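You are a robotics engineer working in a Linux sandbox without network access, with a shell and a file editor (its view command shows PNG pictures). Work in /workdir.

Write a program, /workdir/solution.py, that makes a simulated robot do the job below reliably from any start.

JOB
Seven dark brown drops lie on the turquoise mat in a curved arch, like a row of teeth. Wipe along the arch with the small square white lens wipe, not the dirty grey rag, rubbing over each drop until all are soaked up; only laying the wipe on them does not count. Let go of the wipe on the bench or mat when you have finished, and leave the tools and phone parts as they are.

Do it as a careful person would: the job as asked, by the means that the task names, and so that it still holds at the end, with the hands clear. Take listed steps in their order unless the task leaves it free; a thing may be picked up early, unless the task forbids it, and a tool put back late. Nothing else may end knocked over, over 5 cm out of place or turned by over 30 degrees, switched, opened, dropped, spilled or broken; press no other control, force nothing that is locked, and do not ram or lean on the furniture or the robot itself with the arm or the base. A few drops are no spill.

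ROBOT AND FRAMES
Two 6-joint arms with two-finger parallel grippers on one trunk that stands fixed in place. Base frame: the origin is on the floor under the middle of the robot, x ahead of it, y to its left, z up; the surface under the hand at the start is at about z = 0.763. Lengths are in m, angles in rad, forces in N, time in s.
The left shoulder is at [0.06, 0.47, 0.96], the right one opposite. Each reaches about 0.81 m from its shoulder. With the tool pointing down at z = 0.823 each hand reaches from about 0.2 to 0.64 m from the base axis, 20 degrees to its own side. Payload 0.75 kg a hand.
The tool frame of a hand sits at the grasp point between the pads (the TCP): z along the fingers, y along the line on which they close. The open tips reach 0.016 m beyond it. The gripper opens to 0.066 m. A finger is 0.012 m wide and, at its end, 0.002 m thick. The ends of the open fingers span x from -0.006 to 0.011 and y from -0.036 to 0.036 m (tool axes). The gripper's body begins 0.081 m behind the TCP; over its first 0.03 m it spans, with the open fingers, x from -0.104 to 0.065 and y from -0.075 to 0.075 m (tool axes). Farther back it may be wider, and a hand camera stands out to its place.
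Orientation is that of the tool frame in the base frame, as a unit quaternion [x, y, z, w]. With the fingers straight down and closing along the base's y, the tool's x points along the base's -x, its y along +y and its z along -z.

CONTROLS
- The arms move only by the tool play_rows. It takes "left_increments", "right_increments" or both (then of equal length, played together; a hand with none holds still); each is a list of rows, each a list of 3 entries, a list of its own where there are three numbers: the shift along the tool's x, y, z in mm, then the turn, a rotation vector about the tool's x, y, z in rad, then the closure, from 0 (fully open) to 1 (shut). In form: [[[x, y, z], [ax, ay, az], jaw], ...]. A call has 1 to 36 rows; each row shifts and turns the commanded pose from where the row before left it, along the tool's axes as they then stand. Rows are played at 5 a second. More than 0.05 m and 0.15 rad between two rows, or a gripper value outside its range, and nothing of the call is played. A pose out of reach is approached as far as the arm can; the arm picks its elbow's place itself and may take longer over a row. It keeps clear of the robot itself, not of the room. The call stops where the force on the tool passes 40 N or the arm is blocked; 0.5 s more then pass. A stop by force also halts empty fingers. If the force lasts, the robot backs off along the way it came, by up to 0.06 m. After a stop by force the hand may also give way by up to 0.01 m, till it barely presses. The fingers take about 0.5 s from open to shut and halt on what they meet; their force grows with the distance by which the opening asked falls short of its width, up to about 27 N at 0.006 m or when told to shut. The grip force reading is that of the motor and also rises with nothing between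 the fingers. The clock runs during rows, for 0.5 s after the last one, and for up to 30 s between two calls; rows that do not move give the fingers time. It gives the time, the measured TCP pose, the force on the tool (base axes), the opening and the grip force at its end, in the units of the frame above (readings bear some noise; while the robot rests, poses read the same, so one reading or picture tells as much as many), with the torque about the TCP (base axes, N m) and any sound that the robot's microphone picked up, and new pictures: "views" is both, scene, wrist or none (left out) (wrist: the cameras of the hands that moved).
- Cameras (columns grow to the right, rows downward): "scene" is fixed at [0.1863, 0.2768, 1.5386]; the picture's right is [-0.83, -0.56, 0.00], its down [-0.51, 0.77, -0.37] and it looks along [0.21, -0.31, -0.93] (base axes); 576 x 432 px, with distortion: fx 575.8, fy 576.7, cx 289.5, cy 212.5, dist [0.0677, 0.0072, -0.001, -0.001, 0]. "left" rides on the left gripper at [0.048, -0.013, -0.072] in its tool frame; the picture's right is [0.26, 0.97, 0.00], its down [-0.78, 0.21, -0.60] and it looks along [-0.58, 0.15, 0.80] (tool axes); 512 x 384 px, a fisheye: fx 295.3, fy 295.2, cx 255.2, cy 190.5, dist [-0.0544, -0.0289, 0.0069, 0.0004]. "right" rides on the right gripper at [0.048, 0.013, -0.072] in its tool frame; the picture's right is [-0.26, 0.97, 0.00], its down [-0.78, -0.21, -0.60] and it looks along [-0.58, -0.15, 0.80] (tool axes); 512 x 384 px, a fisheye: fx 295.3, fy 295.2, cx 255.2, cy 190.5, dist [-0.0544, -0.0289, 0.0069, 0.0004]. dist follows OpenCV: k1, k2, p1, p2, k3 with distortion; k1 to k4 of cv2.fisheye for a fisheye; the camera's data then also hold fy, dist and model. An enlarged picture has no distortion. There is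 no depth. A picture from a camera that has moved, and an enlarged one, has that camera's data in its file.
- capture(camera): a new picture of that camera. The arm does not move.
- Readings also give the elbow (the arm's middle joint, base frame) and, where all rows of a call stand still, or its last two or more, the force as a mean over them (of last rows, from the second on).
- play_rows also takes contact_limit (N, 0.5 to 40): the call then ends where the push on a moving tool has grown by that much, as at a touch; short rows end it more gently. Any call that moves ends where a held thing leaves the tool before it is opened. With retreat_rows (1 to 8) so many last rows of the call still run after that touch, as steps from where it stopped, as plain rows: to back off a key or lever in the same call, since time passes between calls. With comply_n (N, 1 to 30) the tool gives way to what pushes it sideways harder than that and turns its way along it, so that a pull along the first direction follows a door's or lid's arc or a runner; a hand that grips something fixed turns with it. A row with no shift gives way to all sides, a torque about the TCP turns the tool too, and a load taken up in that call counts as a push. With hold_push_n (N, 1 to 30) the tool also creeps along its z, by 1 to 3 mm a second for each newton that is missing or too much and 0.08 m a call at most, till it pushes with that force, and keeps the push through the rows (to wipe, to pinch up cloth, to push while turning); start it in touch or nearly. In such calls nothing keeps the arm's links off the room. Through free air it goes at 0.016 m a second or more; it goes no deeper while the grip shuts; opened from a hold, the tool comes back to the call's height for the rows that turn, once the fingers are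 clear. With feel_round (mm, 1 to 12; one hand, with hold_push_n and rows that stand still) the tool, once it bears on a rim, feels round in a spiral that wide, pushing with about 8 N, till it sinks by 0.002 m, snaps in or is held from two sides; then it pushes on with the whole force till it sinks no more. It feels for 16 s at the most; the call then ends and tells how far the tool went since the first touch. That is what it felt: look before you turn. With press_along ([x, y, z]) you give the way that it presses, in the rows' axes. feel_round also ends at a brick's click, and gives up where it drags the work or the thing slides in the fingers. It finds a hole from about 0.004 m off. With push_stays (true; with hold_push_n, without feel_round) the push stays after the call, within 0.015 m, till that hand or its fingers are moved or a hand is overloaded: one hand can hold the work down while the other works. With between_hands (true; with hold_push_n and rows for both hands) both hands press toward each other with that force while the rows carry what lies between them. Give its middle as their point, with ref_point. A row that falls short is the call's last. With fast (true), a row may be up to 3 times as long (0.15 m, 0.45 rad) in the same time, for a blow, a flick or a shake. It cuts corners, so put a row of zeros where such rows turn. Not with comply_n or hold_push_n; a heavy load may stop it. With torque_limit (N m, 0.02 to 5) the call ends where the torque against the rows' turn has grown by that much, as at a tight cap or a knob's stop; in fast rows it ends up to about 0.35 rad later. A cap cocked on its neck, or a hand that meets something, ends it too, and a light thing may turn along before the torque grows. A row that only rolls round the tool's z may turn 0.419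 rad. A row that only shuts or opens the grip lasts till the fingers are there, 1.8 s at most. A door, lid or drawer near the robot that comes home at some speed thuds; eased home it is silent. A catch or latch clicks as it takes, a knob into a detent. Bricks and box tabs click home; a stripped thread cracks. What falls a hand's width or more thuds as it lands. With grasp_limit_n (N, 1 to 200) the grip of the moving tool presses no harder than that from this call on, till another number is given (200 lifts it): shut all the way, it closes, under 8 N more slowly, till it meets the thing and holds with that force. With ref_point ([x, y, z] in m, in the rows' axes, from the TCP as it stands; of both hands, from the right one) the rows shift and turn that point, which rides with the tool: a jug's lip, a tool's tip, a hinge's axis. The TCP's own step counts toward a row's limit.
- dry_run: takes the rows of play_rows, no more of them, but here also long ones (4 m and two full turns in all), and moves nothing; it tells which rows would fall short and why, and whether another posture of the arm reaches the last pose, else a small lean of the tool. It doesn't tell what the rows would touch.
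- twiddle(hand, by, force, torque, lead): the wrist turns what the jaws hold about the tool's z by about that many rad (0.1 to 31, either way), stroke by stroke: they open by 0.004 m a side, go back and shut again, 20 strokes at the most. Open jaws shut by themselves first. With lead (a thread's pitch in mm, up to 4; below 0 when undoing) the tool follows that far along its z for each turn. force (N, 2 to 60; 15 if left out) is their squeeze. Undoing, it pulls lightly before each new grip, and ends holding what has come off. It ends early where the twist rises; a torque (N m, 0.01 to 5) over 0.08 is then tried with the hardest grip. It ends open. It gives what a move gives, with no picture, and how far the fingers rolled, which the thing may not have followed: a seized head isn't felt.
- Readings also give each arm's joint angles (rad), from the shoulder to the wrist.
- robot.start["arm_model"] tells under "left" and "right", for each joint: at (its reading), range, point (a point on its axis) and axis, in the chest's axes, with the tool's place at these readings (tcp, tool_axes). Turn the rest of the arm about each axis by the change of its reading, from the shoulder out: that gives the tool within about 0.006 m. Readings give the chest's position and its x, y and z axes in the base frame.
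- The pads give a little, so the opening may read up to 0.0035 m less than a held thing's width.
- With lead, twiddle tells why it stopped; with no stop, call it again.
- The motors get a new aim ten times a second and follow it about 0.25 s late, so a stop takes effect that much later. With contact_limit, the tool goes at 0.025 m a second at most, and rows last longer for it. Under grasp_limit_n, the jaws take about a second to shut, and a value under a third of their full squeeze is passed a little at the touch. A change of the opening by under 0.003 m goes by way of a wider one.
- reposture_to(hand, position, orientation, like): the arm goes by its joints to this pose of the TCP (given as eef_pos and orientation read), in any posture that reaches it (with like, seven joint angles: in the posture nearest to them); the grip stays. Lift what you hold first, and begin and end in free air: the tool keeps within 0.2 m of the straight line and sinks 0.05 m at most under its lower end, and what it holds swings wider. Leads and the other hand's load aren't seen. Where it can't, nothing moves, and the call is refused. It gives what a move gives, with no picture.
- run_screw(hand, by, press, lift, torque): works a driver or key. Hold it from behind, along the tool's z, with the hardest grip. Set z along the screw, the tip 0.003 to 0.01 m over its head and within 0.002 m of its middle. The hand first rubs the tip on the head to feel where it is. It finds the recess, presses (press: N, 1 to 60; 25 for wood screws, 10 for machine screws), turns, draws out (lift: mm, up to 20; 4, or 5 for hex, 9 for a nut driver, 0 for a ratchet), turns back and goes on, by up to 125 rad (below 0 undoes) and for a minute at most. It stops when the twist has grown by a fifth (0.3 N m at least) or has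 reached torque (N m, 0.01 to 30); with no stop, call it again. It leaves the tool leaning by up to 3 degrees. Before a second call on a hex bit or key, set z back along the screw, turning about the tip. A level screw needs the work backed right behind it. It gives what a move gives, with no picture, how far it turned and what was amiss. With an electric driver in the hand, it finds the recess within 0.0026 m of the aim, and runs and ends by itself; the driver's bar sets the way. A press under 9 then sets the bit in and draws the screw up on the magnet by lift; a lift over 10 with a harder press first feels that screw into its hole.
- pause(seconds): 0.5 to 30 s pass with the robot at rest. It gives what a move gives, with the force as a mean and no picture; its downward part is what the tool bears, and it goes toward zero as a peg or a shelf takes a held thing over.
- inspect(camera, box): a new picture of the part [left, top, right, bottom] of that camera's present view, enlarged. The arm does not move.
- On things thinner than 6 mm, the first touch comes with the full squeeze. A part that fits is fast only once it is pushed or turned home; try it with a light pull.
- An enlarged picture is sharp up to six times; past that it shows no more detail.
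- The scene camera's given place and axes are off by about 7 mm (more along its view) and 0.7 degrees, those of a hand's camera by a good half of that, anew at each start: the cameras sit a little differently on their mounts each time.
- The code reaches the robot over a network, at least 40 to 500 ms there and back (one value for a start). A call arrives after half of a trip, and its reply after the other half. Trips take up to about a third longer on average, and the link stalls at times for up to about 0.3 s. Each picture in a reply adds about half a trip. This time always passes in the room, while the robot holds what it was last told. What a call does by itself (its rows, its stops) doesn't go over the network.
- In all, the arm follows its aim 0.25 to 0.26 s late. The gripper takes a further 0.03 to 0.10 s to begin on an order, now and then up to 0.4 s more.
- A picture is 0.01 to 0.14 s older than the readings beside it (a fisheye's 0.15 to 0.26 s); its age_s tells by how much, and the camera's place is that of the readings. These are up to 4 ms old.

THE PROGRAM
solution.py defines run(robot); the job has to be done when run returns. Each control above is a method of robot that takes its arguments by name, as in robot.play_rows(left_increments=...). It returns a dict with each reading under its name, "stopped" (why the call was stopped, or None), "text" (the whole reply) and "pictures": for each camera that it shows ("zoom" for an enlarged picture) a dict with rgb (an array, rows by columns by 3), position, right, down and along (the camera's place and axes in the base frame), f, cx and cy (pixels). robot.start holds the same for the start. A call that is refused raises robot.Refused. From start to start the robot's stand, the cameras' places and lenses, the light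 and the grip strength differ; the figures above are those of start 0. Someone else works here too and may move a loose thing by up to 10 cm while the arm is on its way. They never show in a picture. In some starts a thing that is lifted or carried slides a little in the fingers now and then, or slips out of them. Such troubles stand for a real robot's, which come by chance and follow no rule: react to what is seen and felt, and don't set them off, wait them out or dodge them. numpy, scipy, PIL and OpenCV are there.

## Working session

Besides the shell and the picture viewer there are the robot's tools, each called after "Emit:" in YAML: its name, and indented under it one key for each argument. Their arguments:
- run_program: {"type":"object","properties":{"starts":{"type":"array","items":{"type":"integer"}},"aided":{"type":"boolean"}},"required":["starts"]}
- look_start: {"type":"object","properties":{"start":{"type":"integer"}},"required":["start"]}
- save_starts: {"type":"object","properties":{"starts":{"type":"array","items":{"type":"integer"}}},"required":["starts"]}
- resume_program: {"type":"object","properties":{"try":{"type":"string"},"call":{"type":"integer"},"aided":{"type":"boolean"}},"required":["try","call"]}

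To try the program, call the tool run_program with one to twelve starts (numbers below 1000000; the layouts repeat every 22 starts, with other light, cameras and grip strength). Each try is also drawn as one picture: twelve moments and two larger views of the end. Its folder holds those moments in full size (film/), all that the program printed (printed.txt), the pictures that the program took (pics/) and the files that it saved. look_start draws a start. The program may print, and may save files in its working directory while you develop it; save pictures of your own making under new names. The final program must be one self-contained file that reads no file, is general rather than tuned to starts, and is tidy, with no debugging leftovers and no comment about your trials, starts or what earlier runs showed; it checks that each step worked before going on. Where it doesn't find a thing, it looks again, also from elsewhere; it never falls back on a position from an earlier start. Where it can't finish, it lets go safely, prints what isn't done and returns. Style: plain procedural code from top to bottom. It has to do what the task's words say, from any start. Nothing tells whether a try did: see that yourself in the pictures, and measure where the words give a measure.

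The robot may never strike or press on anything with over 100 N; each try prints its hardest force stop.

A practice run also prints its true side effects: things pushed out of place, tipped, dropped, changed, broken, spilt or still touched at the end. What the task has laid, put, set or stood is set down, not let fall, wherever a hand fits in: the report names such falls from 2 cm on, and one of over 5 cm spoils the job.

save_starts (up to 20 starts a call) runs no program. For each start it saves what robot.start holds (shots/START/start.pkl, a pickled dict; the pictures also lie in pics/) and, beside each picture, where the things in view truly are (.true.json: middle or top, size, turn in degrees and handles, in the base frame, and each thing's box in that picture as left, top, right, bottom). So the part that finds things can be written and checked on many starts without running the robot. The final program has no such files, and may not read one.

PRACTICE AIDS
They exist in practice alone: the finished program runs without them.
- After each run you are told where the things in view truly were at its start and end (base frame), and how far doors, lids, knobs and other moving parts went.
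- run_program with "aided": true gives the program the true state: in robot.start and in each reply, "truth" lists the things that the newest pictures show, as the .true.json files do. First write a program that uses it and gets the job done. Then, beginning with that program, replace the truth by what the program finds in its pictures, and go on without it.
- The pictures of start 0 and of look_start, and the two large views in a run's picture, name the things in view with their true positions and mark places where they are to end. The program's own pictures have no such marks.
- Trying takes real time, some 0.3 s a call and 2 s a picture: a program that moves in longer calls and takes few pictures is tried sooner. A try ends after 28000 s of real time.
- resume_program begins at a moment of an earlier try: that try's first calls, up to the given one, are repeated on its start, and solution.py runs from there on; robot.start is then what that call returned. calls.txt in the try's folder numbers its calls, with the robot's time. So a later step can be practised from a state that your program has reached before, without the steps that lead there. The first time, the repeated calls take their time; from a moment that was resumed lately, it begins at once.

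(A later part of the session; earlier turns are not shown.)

View /tmp/a.png

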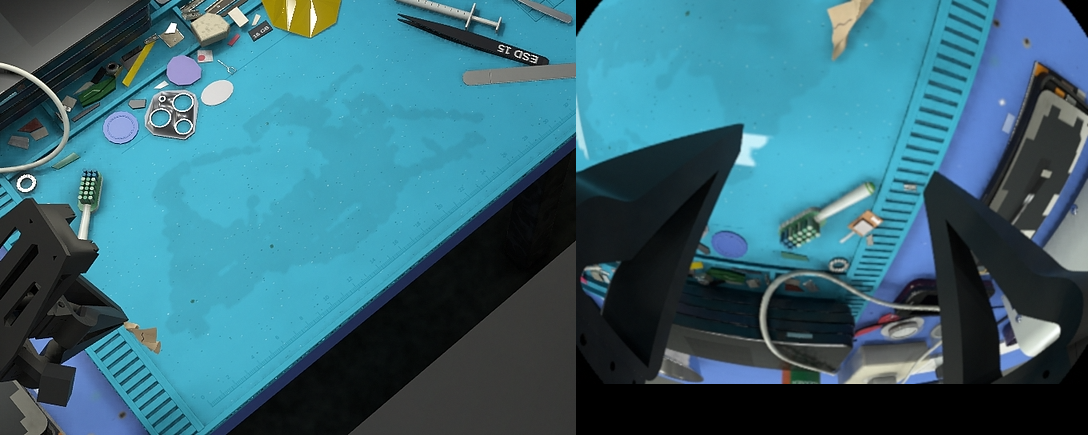

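```bash
cd /workdir; cat dev/main.py; echo ------; cat dev/x17.py; echo ------; cat dev/whole.py; echo -----; cat dev/sum.py; echo ----; cat dev/ov.py
```

```text
"""Wipe the arch of drops off the repair mat with the white lens wipe (left hand)."""
import cv2
import numpy as np
from scipy.ndimage import gaussian_filter1d
from scipy.spatial.transform import Rotation

MAT_Z = 0.763
TOUCH_Z = MAT_Z + 0.016                 # TCP height with the fingertips on the mat
LOW_Z = TOUCH_Z + 0.035                 # TCP height from which the hand comes down on the mat
HOP_Z = TOUCH_Z + 0.055                 # TCP height at which the wipe hangs clear of the mat
LOOK_Z = TOUCH_Z + 0.09                 # TCP height from which the hand camera sees the whole wipe
DOWN = np.diag([-1.0, 1.0, -1.0])       # fingers down, closing along the base's y
SHOULDER = np.array([0.06, 0.47])
REACH = 0.62                            # of the fingertips on the mat, from the shoulder
YAW_MIDDLE, YAW_RANGE = -0.8, 2.7       # how far the wrist can turn the hand about the vertical
RIGHT_PARK = [0.19, -0.18, 1.05]
LEFT_PARKS = [[0.36, 0.42, 1.0], [0.22, 0.3, 1.05], [0.42, 0.5, 1.05]]
SLACK = 0.0075                          # how far joint friction makes the tool trail its command
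SLOPE = 0.03                            # how far the hand goes on while it lands
SOAK_SPEED = 0.012                      # slow enough for the wipe to soak up a drop rather than push it along
LANE_SPEED = 0.025
RUB_SPEED = 0.05
RUB_HEIGHT = -0.004
SIDEWAYS, IN_LINE = np.pi / 2, 0.0      # yaw minus heading: the wipe's long side to the right, or trailing
TAIL = 0.025                            # how far the wipe trails behind the fingertips
DROPS = 7
ROUNDS = 5

CELL = 0.0005                           # maps of the bench: columns run along x, rows along y
ORIGIN = np.array([0.15, -0.2])
GRID = ORIGIN + CELL * np.dstack(np.meshgrid(np.arange(1000), np.arange(1400)))
def log(*a):  # DEV
    with open('log.txt', 'a') as f: print(*[np.round(x, 4).tolist() if isinstance(x, np.ndarray) else x for x in a], file=f)  # DEV


# ---------------------------------------------------------------- seeing

def cells(points):
    """Column and row in the maps of base-frame points."""
    return np.clip(np.rint((np.asarray(points) - ORIGIN) / CELL), 0, [999, 1399]).astype(np.int32)


def value_at(field, points):
    index = cells(points)
    return field[index[..., 1], index[..., 0]]


def disc(width):
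    size = int(width / CELL) | 1
    return cv2.getStructuringElement(cv2.MORPH_ELLIPSE, (size, size))


def band(path, width):
    """Map of the ground along a path."""
    return cv2.polylines(np.zeros(GRID.shape[:2], np.uint8), [cells(path)], False, 1, int(width / CELL))


def project(picture, points):
    """Pixels at which points on the mat appear in a picture."""
    rays = np.concatenate([points, np.full_like(points[..., :1], MAT_Z)], -1) - picture["position"]
    x, y, z = (rays @ np.asarray(picture[axis]) for axis in ("right", "down", "along"))
    radius = np.maximum(np.hypot(x, y), 1e-9)
    angle = np.minimum(np.arctan2(radius, z), 1.2)
    k = picture.get("dist")
    if picture.get("model") == "fisheye":
        bent = angle * np.polyval([*k[::-1], 1], angle ** 2)
    elif k is not None:
        bent = np.tan(angle) * np.polyval([k[4], k[1], k[0], 1], np.tan(angle) ** 2)
    else:
        bent = np.tan(angle)
    return np.stack([picture["cx"] + picture["f"] * bent * x / radius,
                     picture["cy"] + picture.get("fy", picture["f"]) * bent * y / radius], -1)


def top_view(picture, shift=0.0):
    """Maps of a picture: its shade, and where it shows mat, liquid, something pale or white, and something dark."""
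    pixels = project(picture, GRID - shift).astype(np.float32)
    colours = cv2.remap(picture["rgb"].astype(np.float32), pixels[..., 0], pixels[..., 1], cv2.INTER_LINEAR)
    colours = cv2.GaussianBlur(colours, (0, 0), 1.0)
    red, green, blue = colours.transpose(2, 0, 1)
    turquoise = (np.minimum(green, blue) > 1.5 * red) & (green > 0.74 * blue) & (blue > 0.9 * green) & (green > 45)
    mat_colour = np.median(colours[turquoise], axis=0) if turquoise.any() else np.inf
    r, g, b = (colours / mat_colour).transpose(2, 0, 1)
    liquid = (g > 1.13 * b) & (g < 0.8) & (r * b < 1.3 * g * g)
    pale = (red > 0.78 * blue) & (blue > 0.5 * red) & (r > 1.4)
    return {"shade": g, "mat": (g > 0.3) & (g > 0.78 * b) & (g < 1.13 * b) & (r < 1.5 * g),
            "liquid": liquid, "pale": pale, "white": pale & (g > 0.95),
            "dark": (g < 0.5) & (r > 1.7 * g) & ~liquid}


def blobs(mask, operation, width):
    """Middle, area and convex outline of each patch of a cleaned mask, the largest first."""
    mask = cv2.morphologyEx(mask.astype(np.uint8), operation, disc(width))
    found = []
    for outline in cv2.findContours(mask, cv2.RETR_EXTERNAL, cv2.CHAIN_APPROX_SIMPLE)[0]:
        hull = cv2.convexHull(outline)
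        moments = cv2.moments(hull)
        if moments["m00"] > 0:
            middle = ORIGIN + CELL * np.array([moments["m10"], moments["m01"]]) / moments["m00"]
            found.append((middle, moments["m00"] * CELL ** 2, hull))
    return sorted(found, key=lambda blob: -blob[1])


def find_drops(view):
    """The longest chain of drops with mat around them, in order from its left end to its right."""
    ring = 0.012 * np.array([[np.cos(a), np.sin(a)] for a in np.arange(0, 6.2, 0.2)])
    drops = np.array([middle for middle, area, _ in blobs(view["liquid"], cv2.MORPH_CLOSE, 0.003)
                      if 4e-5 < area < 3e-4 and value_at(view["mat"], middle + ring).mean() > 0.7])
    if len(drops) < 3:
        return np.zeros((0, 2))
    linked = np.linalg.matrix_power(np.linalg.norm(drops[:, None] - drops, axis=2) < 0.055, len(drops))
    drops = drops[linked[np.argmax(linked.sum(axis=1))]]
    angles = np.arctan2(*(drops - drops.mean(axis=0)).T)
    order = np.argsort(angles)
    gaps = np.diff(angles[order], append=angles[order[0]] + 2 * np.pi)
    drops = np.roll(drops[order], -1 - np.argmax(gaps), axis=0)
    return drops if drops[0, 1] > drops[-1, 1] else drops[::-1]


def find_wipe(view, bench):
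    """Middle of the wipe: a white square, or a pale crumpled thing on ground that was clear before."""
    for middle, area, hull in blobs(view["pale"], cv2.MORPH_OPEN, 0.009):
        if not 1.2e-4 < area < 9e-3 or np.linalg.norm(middle - bench["arch"].mean(axis=0)) > 0.25:
            continue
        sides = CELL * np.array(cv2.minAreaRect(hull)[1])
        square = area > max(3.5e-3, 0.8 * sides.prod()) and sides.max() < 1.5 * sides.min()
        if square and value_at(view["white"], middle) or value_at(bench["clear"], middle):
            cv2.fillConvexPoly(bench["clear"], hull, 1)
            return middle
    return None


def scene_view(robot, shift=0.0, around=None):
    """Top view from the scene camera, enlarged round a place if one is given."""
    picture = robot.start["pictures"]["scene"]
    if around is None:
        return top_view(robot.capture(camera="scene")["pictures"]["scene"], shift)
    corners = project(picture, around - shift + 0.115 * np.array([[-1, -1], [-1, 1], [1, -1], [1, 1]]))
    corners = np.clip(corners, 0, np.array(picture["rgb"].shape[1::-1]) - 1).astype(int)
    log("ZOOM")  # DEV
    box = corners.min(axis=0).tolist() + corners.max(axis=0).tolist()
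    return top_view(robot.inspect(camera="scene", box=box)["pictures"]["zoom"], shift)


def hand_view(arm):
    arm["now"] = arm["robot"].pause(seconds=0.5)
    return top_view(arm["robot"].capture(camera="left")["pictures"]["left"])


# ---------------------------------------------------------------- moving
# A pose is [x, y, z, roll, pitch, yaw] of the TCP; with all angles zero the hand stands as DOWN.

def axes_of(pose):
    return Rotation.from_euler("XYZ", pose[3:]).as_matrix() @ DOWN


def tcp(arm):
    return np.array(arm["now"][arm["hand"] + "_eef_pos"])


def aim_at_reading(arm):
    turn = Rotation.from_quat(arm["now"][arm["hand"] + "_orientation"]) * Rotation.from_matrix(DOWN)
    roll, pitch, yaw = turn.as_euler("XYZ")
    arm["aim"] = np.array([*tcp(arm), roll, pitch, np.unwrap([arm["aim"][5], yaw])[1]])


def new_arm(robot, hand):
    arm = {"robot": robot, "hand": hand, "now": robot.start, "jaw": 0.0, "aim": np.zeros(6)}
    aim_at_reading(arm)
    return arm


def play(arm, poses, push=None):
    """Lead the hand through poses, one a row, bearing down if a push is given; False if it did not get through."""
    down = (-axes_of(arm["aim"])[2]).tolist()
    options = {"hold_push_n": push, "press_along": down} if push else {}
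    rows = []
    for pose in np.array(poses):
        if push:
            pose[2] = arm["aim"][2]
        axes = axes_of(arm["aim"])
        turn = Rotation.from_matrix(axes.T @ axes_of(pose)).as_rotvec()
        rows.append([(1000 * (pose - arm["aim"])[:3] @ axes).tolist(), turn.tolist(), arm["jaw"]])
        arm["aim"] = pose
    arm["now"] = arm["robot"].play_rows(**{arm["hand"] + "_increments": rows}, views="none", **options)
    n = arm["now"]; h = arm["hand"]  # DEV
    log("   ", len(rows), push or "", "t", n["time"], tcp(arm), ((arm["aim"][:3] - tcp(arm)) * 1000).round(), arm["aim"][3:].round(2), "F", n[h + "_force"], "open", n[h + "_opening"], (n["stopped"] or "")[:60], "REACH" if "out of reach" in n["text"] else "", [k for k in n if len(k) > 28 and "allow" not in k] or "")  # DEV
    if arm["now"]["stopped"] or "out of reach" in arm["now"]["text"]:
        aim_at_reading(arm)
        return False
    if push:
        arm["aim"][2] = tcp(arm)[2] - 0.01
    return True


def evenly(points, lengths):
    """Points along a line of points, at most one apart when its pieces have these lengths."""
    along = np.concatenate([[0], np.cumsum(lengths)])
    marks = np.linspace(0, along[-1], int(along[-1]) + 2)
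    return np.column_stack([np.interp(marks, along, axis) for axis in np.transpose(points)])


def follow(arm, poses, step, push=None):
    """Go through poses in rows of a length (one for all, or one for each), shorter where the hand turns."""
    poses = np.vstack([arm["aim"], poses])
    change = np.diff(poses, axis=0)
    shifts = np.linalg.norm(change[:, :2] if push else change[:, :3], axis=1)
    rows = evenly(poses, np.maximum(shifts / step, np.linalg.norm(change[:, 3:], axis=1) / 0.135))[1:]
    return all(play(arm, part, push) for part in np.split(rows, range(len(rows) % 36 or 36, len(rows), 36)))


def move(arm, place, angles=(0, 0, 0), speed=0.15):
    """Go straight to a pose, and correct until the reading is near it."""
    target = np.array([*place, *angles], dtype=float)
    for _ in range(3):
        if follow(arm, target, speed / 5):
            if np.linalg.norm(place - tcp(arm)) < 0.022:
                return True
            target[:3] += np.clip(place - tcp(arm), -0.015, 0.015)
    return False


def rise(arm, height):
    return arm["aim"][2] >= height or move(arm, [*arm["aim"][:2], height], arm["aim"][3:], 0.075)


def touch_down(arm, place, angles):
    """Lower the fingertips onto the mat at a place, until they bear on it."""
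    if not (move(arm, [*place, LOW_Z], angles) and move(arm, [*place, TOUCH_Z + 0.002], angles, 0.06)):
        return False
    for _ in range(4):
        before = tcp(arm)[2]
        play(arm, [arm["aim"]] * 3, push=4)
        if tcp(arm)[2] < TOUCH_Z + 0.008 and before - tcp(arm)[2] < 0.002:
            return True
    return False


def unit(vectors):
    return vectors / np.linalg.norm(vectors, axis=-1, keepdims=True)


def left_of(ways):
    return ways[..., ::-1] * [-1, 1]


def yaw_along(ways, lead):
    """Yaws at which the hand keeps its bearing to these ways, in the turn that the wrist reaches best."""
    yaws = np.unwrap(np.arctan2(ways[:, 1], ways[:, 0])) + lead
    return yaws - 2 * np.pi * np.round(((yaws.min() + yaws.max()) / 2 - YAW_MIDDLE) / (2 * np.pi))


def glide(arm, path, speeds, lead, push=None):
    """Land on a slope and rub along a path, at a speed for each of its points, bearing down if a push is given.

    The hand turns with the path, so that the wipe always trails behind it and is not rolled into a ball.
    It leans outward where the arm is nearly stretched, and aims ahead by the slack of the joints.
    """
    log("GLIDE", np.array(path))  # DEV
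    marks = np.column_stack([path, np.broadcast_to(speeds, len(path))])
    marks = evenly(marks, np.linalg.norm(np.diff(path, axis=0), axis=1) / 0.002)
    points = marks[:, :2]
    ways = unit(gaussian_filter1d(np.gradient(points, axis=0), 5, axis=0, mode="nearest"))
    outward = unit(points - SHOULDER)
    lean = outward * np.clip(4 * (np.linalg.norm(points - SHOULDER, axis=1, keepdims=True) - 0.53), 0, 0.3)
    out, left = (np.clip(3 * (ways * axis).sum(axis=1, keepdims=True), -1, 1) for axis in (outward, left_of(outward)))
    aims = points - (TOUCH_Z - MAT_Z) * lean + SLACK * (out * outward + left * left_of(outward))
    yaws = np.clip(yaw_along(ways, lead), YAW_MIDDLE - YAW_RANGE, YAW_MIDDLE + YAW_RANGE)
    poses = np.column_stack([aims, TOUCH_Z + (-0.004 if push else RUB_HEIGHT) + 0.004 - 0.005 * out, lean[:, 1], -lean[:, 0], yaws])

    if not (rise(arm, HOP_Z) and move(arm, [*aims[0] - SLOPE * ways[0], HOP_Z], poses[0, 3:])
            and follow(arm, poses[0], 0.015)):
        return False
    side = left_of(ways[0])
    poses[:, :2] += side * np.clip((aims[0] - SLACK * ways[0] - tcp(arm)[:2]) @ side, -0.01, 0.01)
    return follow(arm, poses[1:], marks[1:, 2] / 5, push) and np.linalg.norm(tcp(arm)[:2] - points[-1]) < 0.025


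def holding(arm):
    return arm["jaw"] == 1.0 and 0.0004 < arm["now"]["left_opening"] < 0.015


# ---------------------------------------------------------------- the steps of the job

def study_bench(arm):
    """Find the arch, the wipe and the clear ground, in the frame in which the arm reads its own place."""
    robot = arm["robot"]
    arch = np.zeros((0, 2))
    for park in LEFT_PARKS:
        move(arm, park)
        picture = robot.capture(camera="scene")["pictures"]["scene"]
        rough = find_drops(top_view(picture))
        if len(rough):
            arch = max(arch, rough, find_drops(scene_view(robot, around=rough.mean(axis=0))), key=len)
        if len(arch) >= DROPS:
            break
    log("arch", arch)  # DEV
    if len(arch) < 4:
        return None

    # The hand camera, low over the drops, tells by how much the scene camera is off.
    for back, height in ((0.005, LOW_Z), (0.03, LOW_Z + 0.02), (-0.02, LOW_Z + 0.04)):
        above = arch.mean(axis=0) - [back, 0]
        move(arm, [*above, LOOK_Z + 0.04])
        move(arm, [*above, height], speed=0.1)
        seen = find_drops(hand_view(arm))
        pairs = (seen[:, None] - arch).reshape(-1, 2)
        agree = np.linalg.norm(pairs[:, None] - pairs, axis=2) < 0.007
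        if len(pairs) and agree.sum(axis=1).max() >= 4:
            break
    else:
        return None
    shift = np.median(pairs[agree[np.argmax(agree.sum(axis=1))]], axis=0)
    log("seen", seen, "shift", shift, "from", agree.sum(axis=1).max())  # DEV
    return map_bench(top_view(picture, shift), arch + shift, shift)


def map_bench(view, arch, shift):
    clear = cv2.morphologyEx(view["mat"].astype(np.uint8), cv2.MORPH_CLOSE, disc(0.003)) | band(arch, 0.03)
    bench = {"arch": arch, "shift": shift, "clear": clear, "rubbed": band(arch, 0.06),
             "home": arch[0] + [-0.02, 0.07]}
    bench["wipe"] = find_wipe(view, bench)
    return bench


def hover_over_wipe(arm, bench):
    """Bring the hand over the wipe and see that it is there; look for it afresh where it is not."""
    for park in [None] + LEFT_PARKS:
        if park is not None:
            rise(arm, LOOK_Z + 0.06)
            move(arm, park)
            bench["wipe"] = find_wipe(scene_view(arm["robot"], bench["shift"]), bench)
        for _ in range(3):
            if bench["wipe"] is None:
                break
            move(arm, [*bench["wipe"] + [0.005, 0], LOOK_Z])
            seen = find_wipe(hand_view(arm), bench)
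            log("wipe", bench["wipe"], "hand camera", seen)  # DEV
            if seen is not None and np.linalg.norm(seen - bench["wipe"]) < 0.016:
                return True
            bench["wipe"] = seen
    return False


def pick_up_wipe(arm, bench):
    """Pinch up a fold of the wipe. Both fingertips must bear on it, so each new try leans the hand anew."""
    for lean in (0, -0.05, 0.05, -0.09, 0.09, -0.025, 0.025, 0):
        arm["jaw"] = 0.0
        rise(arm, LOOK_Z)
        if not hover_over_wipe(arm, bench):
            return False
        arm["jaw"] = 0.3
        if touch_down(arm, bench["wipe"] + [0.004, -0.004], (lean, 0, 0)):
            arm["jaw"] = 1.0
            play(arm, [arm["aim"]] * 3)
            rise(arm, HOP_Z)
            log("PINCH", lean, holding(arm), arm["now"]["left_opening"], arm["now"]["left_grasp_force"])  # DEV
            if holding(arm):
                return True
    return False


def rub(arm, bench, path, speeds, lead, push=None):
    """Rub along a path with the wipe; if the wipe is lost on the way, take it up again and repeat."""
    bench["rubbed"] |= band(path, 0.08)
    for _ in range(4):
        if not (holding(arm) or pick_up_wipe(arm, bench)):
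            return False
        done = glide(arm, path, speeds, lead, push)
        bench["wipe"] = tcp(arm)[:2]
        rise(arm, HOP_Z)
        if holding(arm):
            return done
    return False


def rub_arch(arm, bench):
    """Rub slowly over the drops from the left end of the arch to its right, and back along a lane before it."""
    arch = bench["arch"]
    across = unit(arch[0] - arch[-1])
    inward = left_of(across)
    line = arch + 0.002 * unit(arch - (arch[0] + arch[-1]) / 2)
    turn = np.radians([0, 30, 60, 90])[:, None]
    bend = line[-1] + 0.025 * ((1 + np.sin(turn)) * inward + (1 - np.cos(turn)) * across)
    path = np.array([line[0] + 0.025 * inward, *line, *bend, arch[0] + 0.05 * inward + 0.085 * across])
    return rub(arm, bench, path, np.where(np.arange(len(path)) <= len(arch), SOAK_SPEED, LANE_SPEED), SIDEWAYS, push=2)


def survey(arm, bench):
    """Hold the wipe aside and look at the mat; None if the arm hides it from every place."""
    rise(arm, HOP_Z)
    aside = [*bench["home"] + [0.01, 0.05], LOOK_Z - 0.015]
    for place, roll in [(aside, -0.7)] + [(park, 0) for park in LEFT_PARKS]:
        move(arm, place, (roll, 0, 0))
        view = scene_view(arm["robot"], bench["shift"], bench["arch"].mean(axis=0) + [-0.03, 0.025])
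        hidden = view["dark"] & band(bench["arch"], 0.05)
        log("hidden", hidden.sum() * CELL ** 2 * 1e6, "t", arm["now"]["time"])  # DEV
        if hidden.sum() * CELL ** 2 < 2e-4:
            return view
    return None


def find_puddles(bench, view):
    """Middle and area of the liquid that is left where the wipe has been, the largest puddle first."""
    found = [(middle, area) for middle, area, _ in blobs(view["liquid"], cv2.MORPH_CLOSE, 0.002)
             if area > 2e-6 and value_at(bench["rubbed"] & bench["clear"], middle)]
    log("SURVEY area", round(sum(a for _, a in found) * 1e6), [(round(a * 1e6), *m.round(3).tolist()) for m, a in found])  # DEV
    return found


def dry_ground(bench, view):
    """Map of the mat that has kept its shade; where it is damp it is a few percent darker, or it shines."""
    before, now = (cv2.GaussianBlur(v["shade"], (0, 0), 3) + 0.01 for v in (bench["before"], view))
    change = now / before
    change /= np.percentile(change[view["mat"] & bench["before"]["mat"]], 65)
    return np.uint8(np.abs(change - 1) < 0.03)


def stroke_through(bench, dry, puddle, area, yaw):
    """The stroke through a puddle that best rubs it out on dry mat and keeps clear of other things, or None.

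    A full wipe pushes liquid along: it gathers more on damp mat, and loses it on dry mat.
    """
    room = CELL * cv2.distanceTransform(bench["clear"], cv2.DIST_L2, 5)
    dryness = cv2.blur(np.float32(dry), (30, 30))
    near_arch = band(bench["arch"], 0.03)
    along = np.arange(-0.015 - SLOPE, 0.22, 0.005)
    start, middle, tail = np.searchsorted(along, [-0.016, -0.001, TAIL - 0.001])
    margin = np.interp(along, [-0.04, 0, 0.03], [0.012, min(0.028, value_at(room, puddle) - 0.003), 0.028])
    best = None
    for heading in np.radians(np.arange(0, 360, 10)):
        for curve in (0, 5, -5, 10, -10, 17, -17):
            angles = heading + curve * np.clip(along, 0, 0.13)
            ways = np.column_stack([np.cos(angles), np.sin(angles)])
            path = 0.005 * np.cumsum(ways, axis=0)
            path += puddle - path[middle]
            yaws = angles + yaw_along(ways[:1], IN_LINE) - heading
            free = ((value_at(room, path) > margin) & (np.linalg.norm(path - SHOULDER, axis=1) < REACH)
                    & (np.abs(yaws - YAW_MIDDLE) < YAW_RANGE + 0.3))
            end = np.argmin(np.append(free, False))
            if end <= tail:
                continue
            swath = path[start:end - (tail - middle) // 2]
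            change = 1.5 - 4.5 * value_at(dryness, swath)
            change[:middle - start] = np.maximum(change[:middle - start], 0)
            load = np.maximum(1e6 * area + 25 + np.cumsum(change), 0)
            used = np.argmin(load)
            cost = (load[used] + 0.1 * used + 0.5 * value_at(near_arch, swath[:used]).sum()
                    + 0.3 * abs(curve) + abs(yaws[0] - yaw))
            if best is None or cost < best[0]:
                best = cost, path[start:min(end, start + used + tail - middle + 1)]
    if best: log("STROKE", puddle, round(area * 1e6), "to", best[1][-1], "cost", round(best[0], 1))  # DEV


def rub_leftovers(arm, bench):
    """Rub over whatever liquid is still to be seen; gives the puddles left at the end, or None if unseen."""
    for rounds_left in range(ROUNDS, -1, -1):
        view = survey(arm, bench)
        puddles = view and find_puddles(bench, view)
        if not puddles or not rounds_left:
            return puddles
        dry = dry_ground(bench, view)
        cv2.imwrite("dry%d.png" % rounds_left, dry * 127 + bench["clear"] * 127)  # DEV
        passed = np.zeros_like(dry)
        for middle, area in puddles[:3]:
            path = None if value_at(passed, middle) else stroke_through(bench, dry & ~passed, middle, area, arm["aim"][5])
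            if path is not None:
                rub(arm, bench, path, RUB_SPEED, IN_LINE)
                passed |= band(path, 0.016)


def put_down_wipe(arm, bench):
    """Lay the wipe on the mat and let go; then see, from a little way off, that it has stayed there."""
    home = bench["home"]
    for _ in range(4):
        glide(arm, [home - [0.01, 0], home + [0.015, 0]], LANE_SPEED, IN_LINE)
        for arm["jaw"] in (0.8, 0.5):
            play(arm, [arm["aim"]] * 3)
        move(arm, [*home + [0.03, 0], TOUCH_Z + 0.015], speed=0.03)
        arm["jaw"] = 0.0
        move(arm, [*home + [0.045, 0], HOP_Z], speed=0.075)
        lying = hand_view(arm)["pale"] & bench["clear"] & (np.linalg.norm(GRID - home + [0.005, 0], axis=2) < 0.035)
        log("lying", lying.sum() * CELL ** 2 * 1e6)  # DEV
        if lying.sum() * CELL ** 2 > 6e-5:
            return True
    return False


def run(robot):
    pass
------
def run(robot):
    global RUB_SPEED, RUB_HEIGHT
    RUB_SPEED, RUB_HEIGHT = [(0.025, -0.004), (0.06, -0.004), (0.06, 0.008), (0.14, 0.002)][variant(robot)]
    move(new_arm(robot, "right"), RIGHT_PARK)
    arm = new_arm(robot, "left"); bench = study_bench(arm)
    if not pick_up_wipe(arm, bench): return
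    bench["before"] = survey(arm, bench)
    log("arch rubbed", rub_arch(arm, bench))
    log("clean", rub_leftovers(arm, bench))
    RUB_HEIGHT = -0.004
    log("put down", put_down_wipe(arm, bench))
    rise(arm, LOOK_Z + 0.06)
    move(arm, LEFT_PARKS[0])
    robot.capture(camera="scene")
------
"""whole.py EXP start...: solution.py = main.py without run() + variant() by start + experiment"""
import sys,pickle,numpy as np
s=open('/workdir/dev/main.py').read(); s=s[:s.index('def run(robot)')]
T=[np.round(pickle.load(open('/workdir/shots/%s/start.pkl'%k,'rb'))['left_eef_pos'],4).tolist() for k in sys.argv[2:]]
s+='''
def variant(robot):
    v = int(np.argmin(np.linalg.norm(np.array(%s) - robot.start["left_eef_pos"], axis=1))); log("variant", v); return v
'''%T
open('/workdir/solution.py','w').write(s+open('/workdir/dev/'+sys.argv[1]).read())
-----
import sys,re,glob
for d in sorted(glob.glob('/workdir/runs/%s_*'%sys.argv[1]),key=lambda d:int(d.split('start')[1])):
    L=open(d+'/log.txt').read().splitlines()
    print(d.split('/')[-1],[l for l in L if l.startswith('variant')],'pinches',sum(l.startswith('PINCH') for l in L),'areas',[int(l.split()[2]) for l in L if l.startswith('SURVEY')],[l for l in L if l.startswith(('lying','put','arch r'))])
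    S=[l for l in L if l.startswith('SURVEY')]
    if S: print('     ',S[-1][:230])
    for l in L:
        if 'stopped' in l or 'REACH' in l: print('     ',l[:150])
----
"""rectified, contrast-enhanced surveys with the glides that led to them: ov.py RUN [first last]"""
import sys,glob,json,re,ast,numpy as np,cv2
sys.path.insert(0,'/workdir/dev')
import main as M
from PIL import Image,ImageDraw
def lp(f):
    j=json.load(open(f[:-4]+'.json')); p={k:(np.array(v) if isinstance(v,list) else v) for k,v in j.items()}
    p['rgb']=np.array(Image.open(f).convert('RGB')); return p
T=[]
for arg in sys.argv[1:]:
  d,*sel=arg.split(':'); d='/workdir/runs/'+d
  L=open(d+'/log.txt').read().splitlines()
  shift=np.array(ast.literal_eval(re.search(r'shift (\[.*?\])',[l for l in L if l.startswith('seen')][0]).group(1)))
  arch=np.array(ast.literal_eval([l for l in L if l.startswith('arch [')][0][5:]))+shift
  fs=sorted(glob.glob(d+'/pics/*zoom.png'),key=lambda f:int(f.split('/')[-1].split('_')[0]))
  S=[[]]
  for l in L:
    if l.startswith('ZOOM'): S.append([])
    if l.startswith('GLIDE'): S[-1].append(np.array(ast.literal_eval(l[6:])))
  S=S[:-1][-len(fs):] or [[]]*len(fs); fs=fs[-len(S):]
  c=arch.mean(0)-[0.03,-0.012]; res=0.0005; W,H=520,320
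  gy,gx=np.meshgrid(c[1]+res*(W/2-np.arange(W)),c[0]+res*(H/2-np.arange(H)))
  px=lambda p:((c[1]-p[1])/res+W/2,(c[0]-p[0])/res+H/2)
  for k in (eval('list(range(len(fs)))[%s]'%':'.join(sel)) if sel else range(len(fs))):
    p=lp(fs[k]); uv=M.project(p,np.dstack([gx,gy])-shift).astype(np.float32)
    im=cv2.remap(p['rgb'].astype(np.float32),uv[...,0],uv[...,1],cv2.INTER_LINEAR)
    R,G,B=im.transpose(2,0,1); mat=((G>1.5*R)&(B>1.5*R)&(B>0.95*G)&(G>60))
    yy,xx=np.mgrid[:H,:W]/500.; X=np.stack([xx**i*yy**j for i in range(4) for j in range(4-i)],-1); w=mat.copy()
    for _ in range(8):
        bg=X@np.linalg.lstsq(X[w],im[w],rcond=None)[0]; w=mat&(B>0.985*bg[...,2])&(B<1.06*bg[...,2])
    r=(im/np.maximum(bg,1)).astype(np.float32); rs=cv2.GaussianBlur(r,(0,0),0.7)
    pud=((r[...,2]<0.6)&(G>1.02*B)&(G>R)&(r[...,1]>0.17)).astype(np.uint8); pud[:15]=0; pud[:,:15]=0; out=[]
    for q in cv2.findContours(cv2.morphologyEx(pud,cv2.MORPH_CLOSE,np.ones((5,5))),cv2.RETR_EXTERNAL,cv2.CHAIN_APPROX_NONE)[0]:
        m=cv2.drawContours(np.zeros_like(pud),[cv2.convexHull(q)],-1,1,-1)>0
        if m.sum()>6:
            pos=np.array([gx[m].mean(),gy[m].mean()])
            if pos[0]<arch[:,0].max()+0.022 and pos[1]>arch[-1,1]-0.075 and np.median(r[m&(pud>0)][:,0])<0.85: out.append((m.sum()*0.25,m.sum()*0.25*-np.log(np.percentile(r[m&(pud>0)][:,1],25)),np.linalg.norm(arch-pos,axis=1).min()))
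    print('   ',[round(o[0]) for o in out])
    txt='%s/%d n %d area %d aOD %d near sites %d'%(d[-11:],k,len(out),sum(o[0] for o in out),sum(o[1] for o in out),sum(o[1] for o in out if o[2]<0.015)); print(txt)
    I=Image.fromarray(np.clip(210+(rs-1)*700,0,255).astype(np.uint8)); D=ImageDraw.Draw(I)
    for q in arch: x,y=px(q); D.ellipse([x-14,y-14,x+14,y+14],outline=(0,160,0))
    for i,s in enumerate(S[k]): D.line([px(q) for q in s],fill=(0,0,255)); D.text(px(s[-1]),str(i),fill=(255,0,0))
    D.rectangle([0,H-14,330,H],fill='white'); D.text((4,H-13),txt,fill=(200,0,0)); T.append(I)
n=min(3,len(T)); O=Image.new('RGB',(W*n,H*((len(T)+n-1)//n)))
for k,t in enumerate(T): O.paste(t,(W*(k%n),H*(k//n)))
O.save('/tmp/o.png')
```

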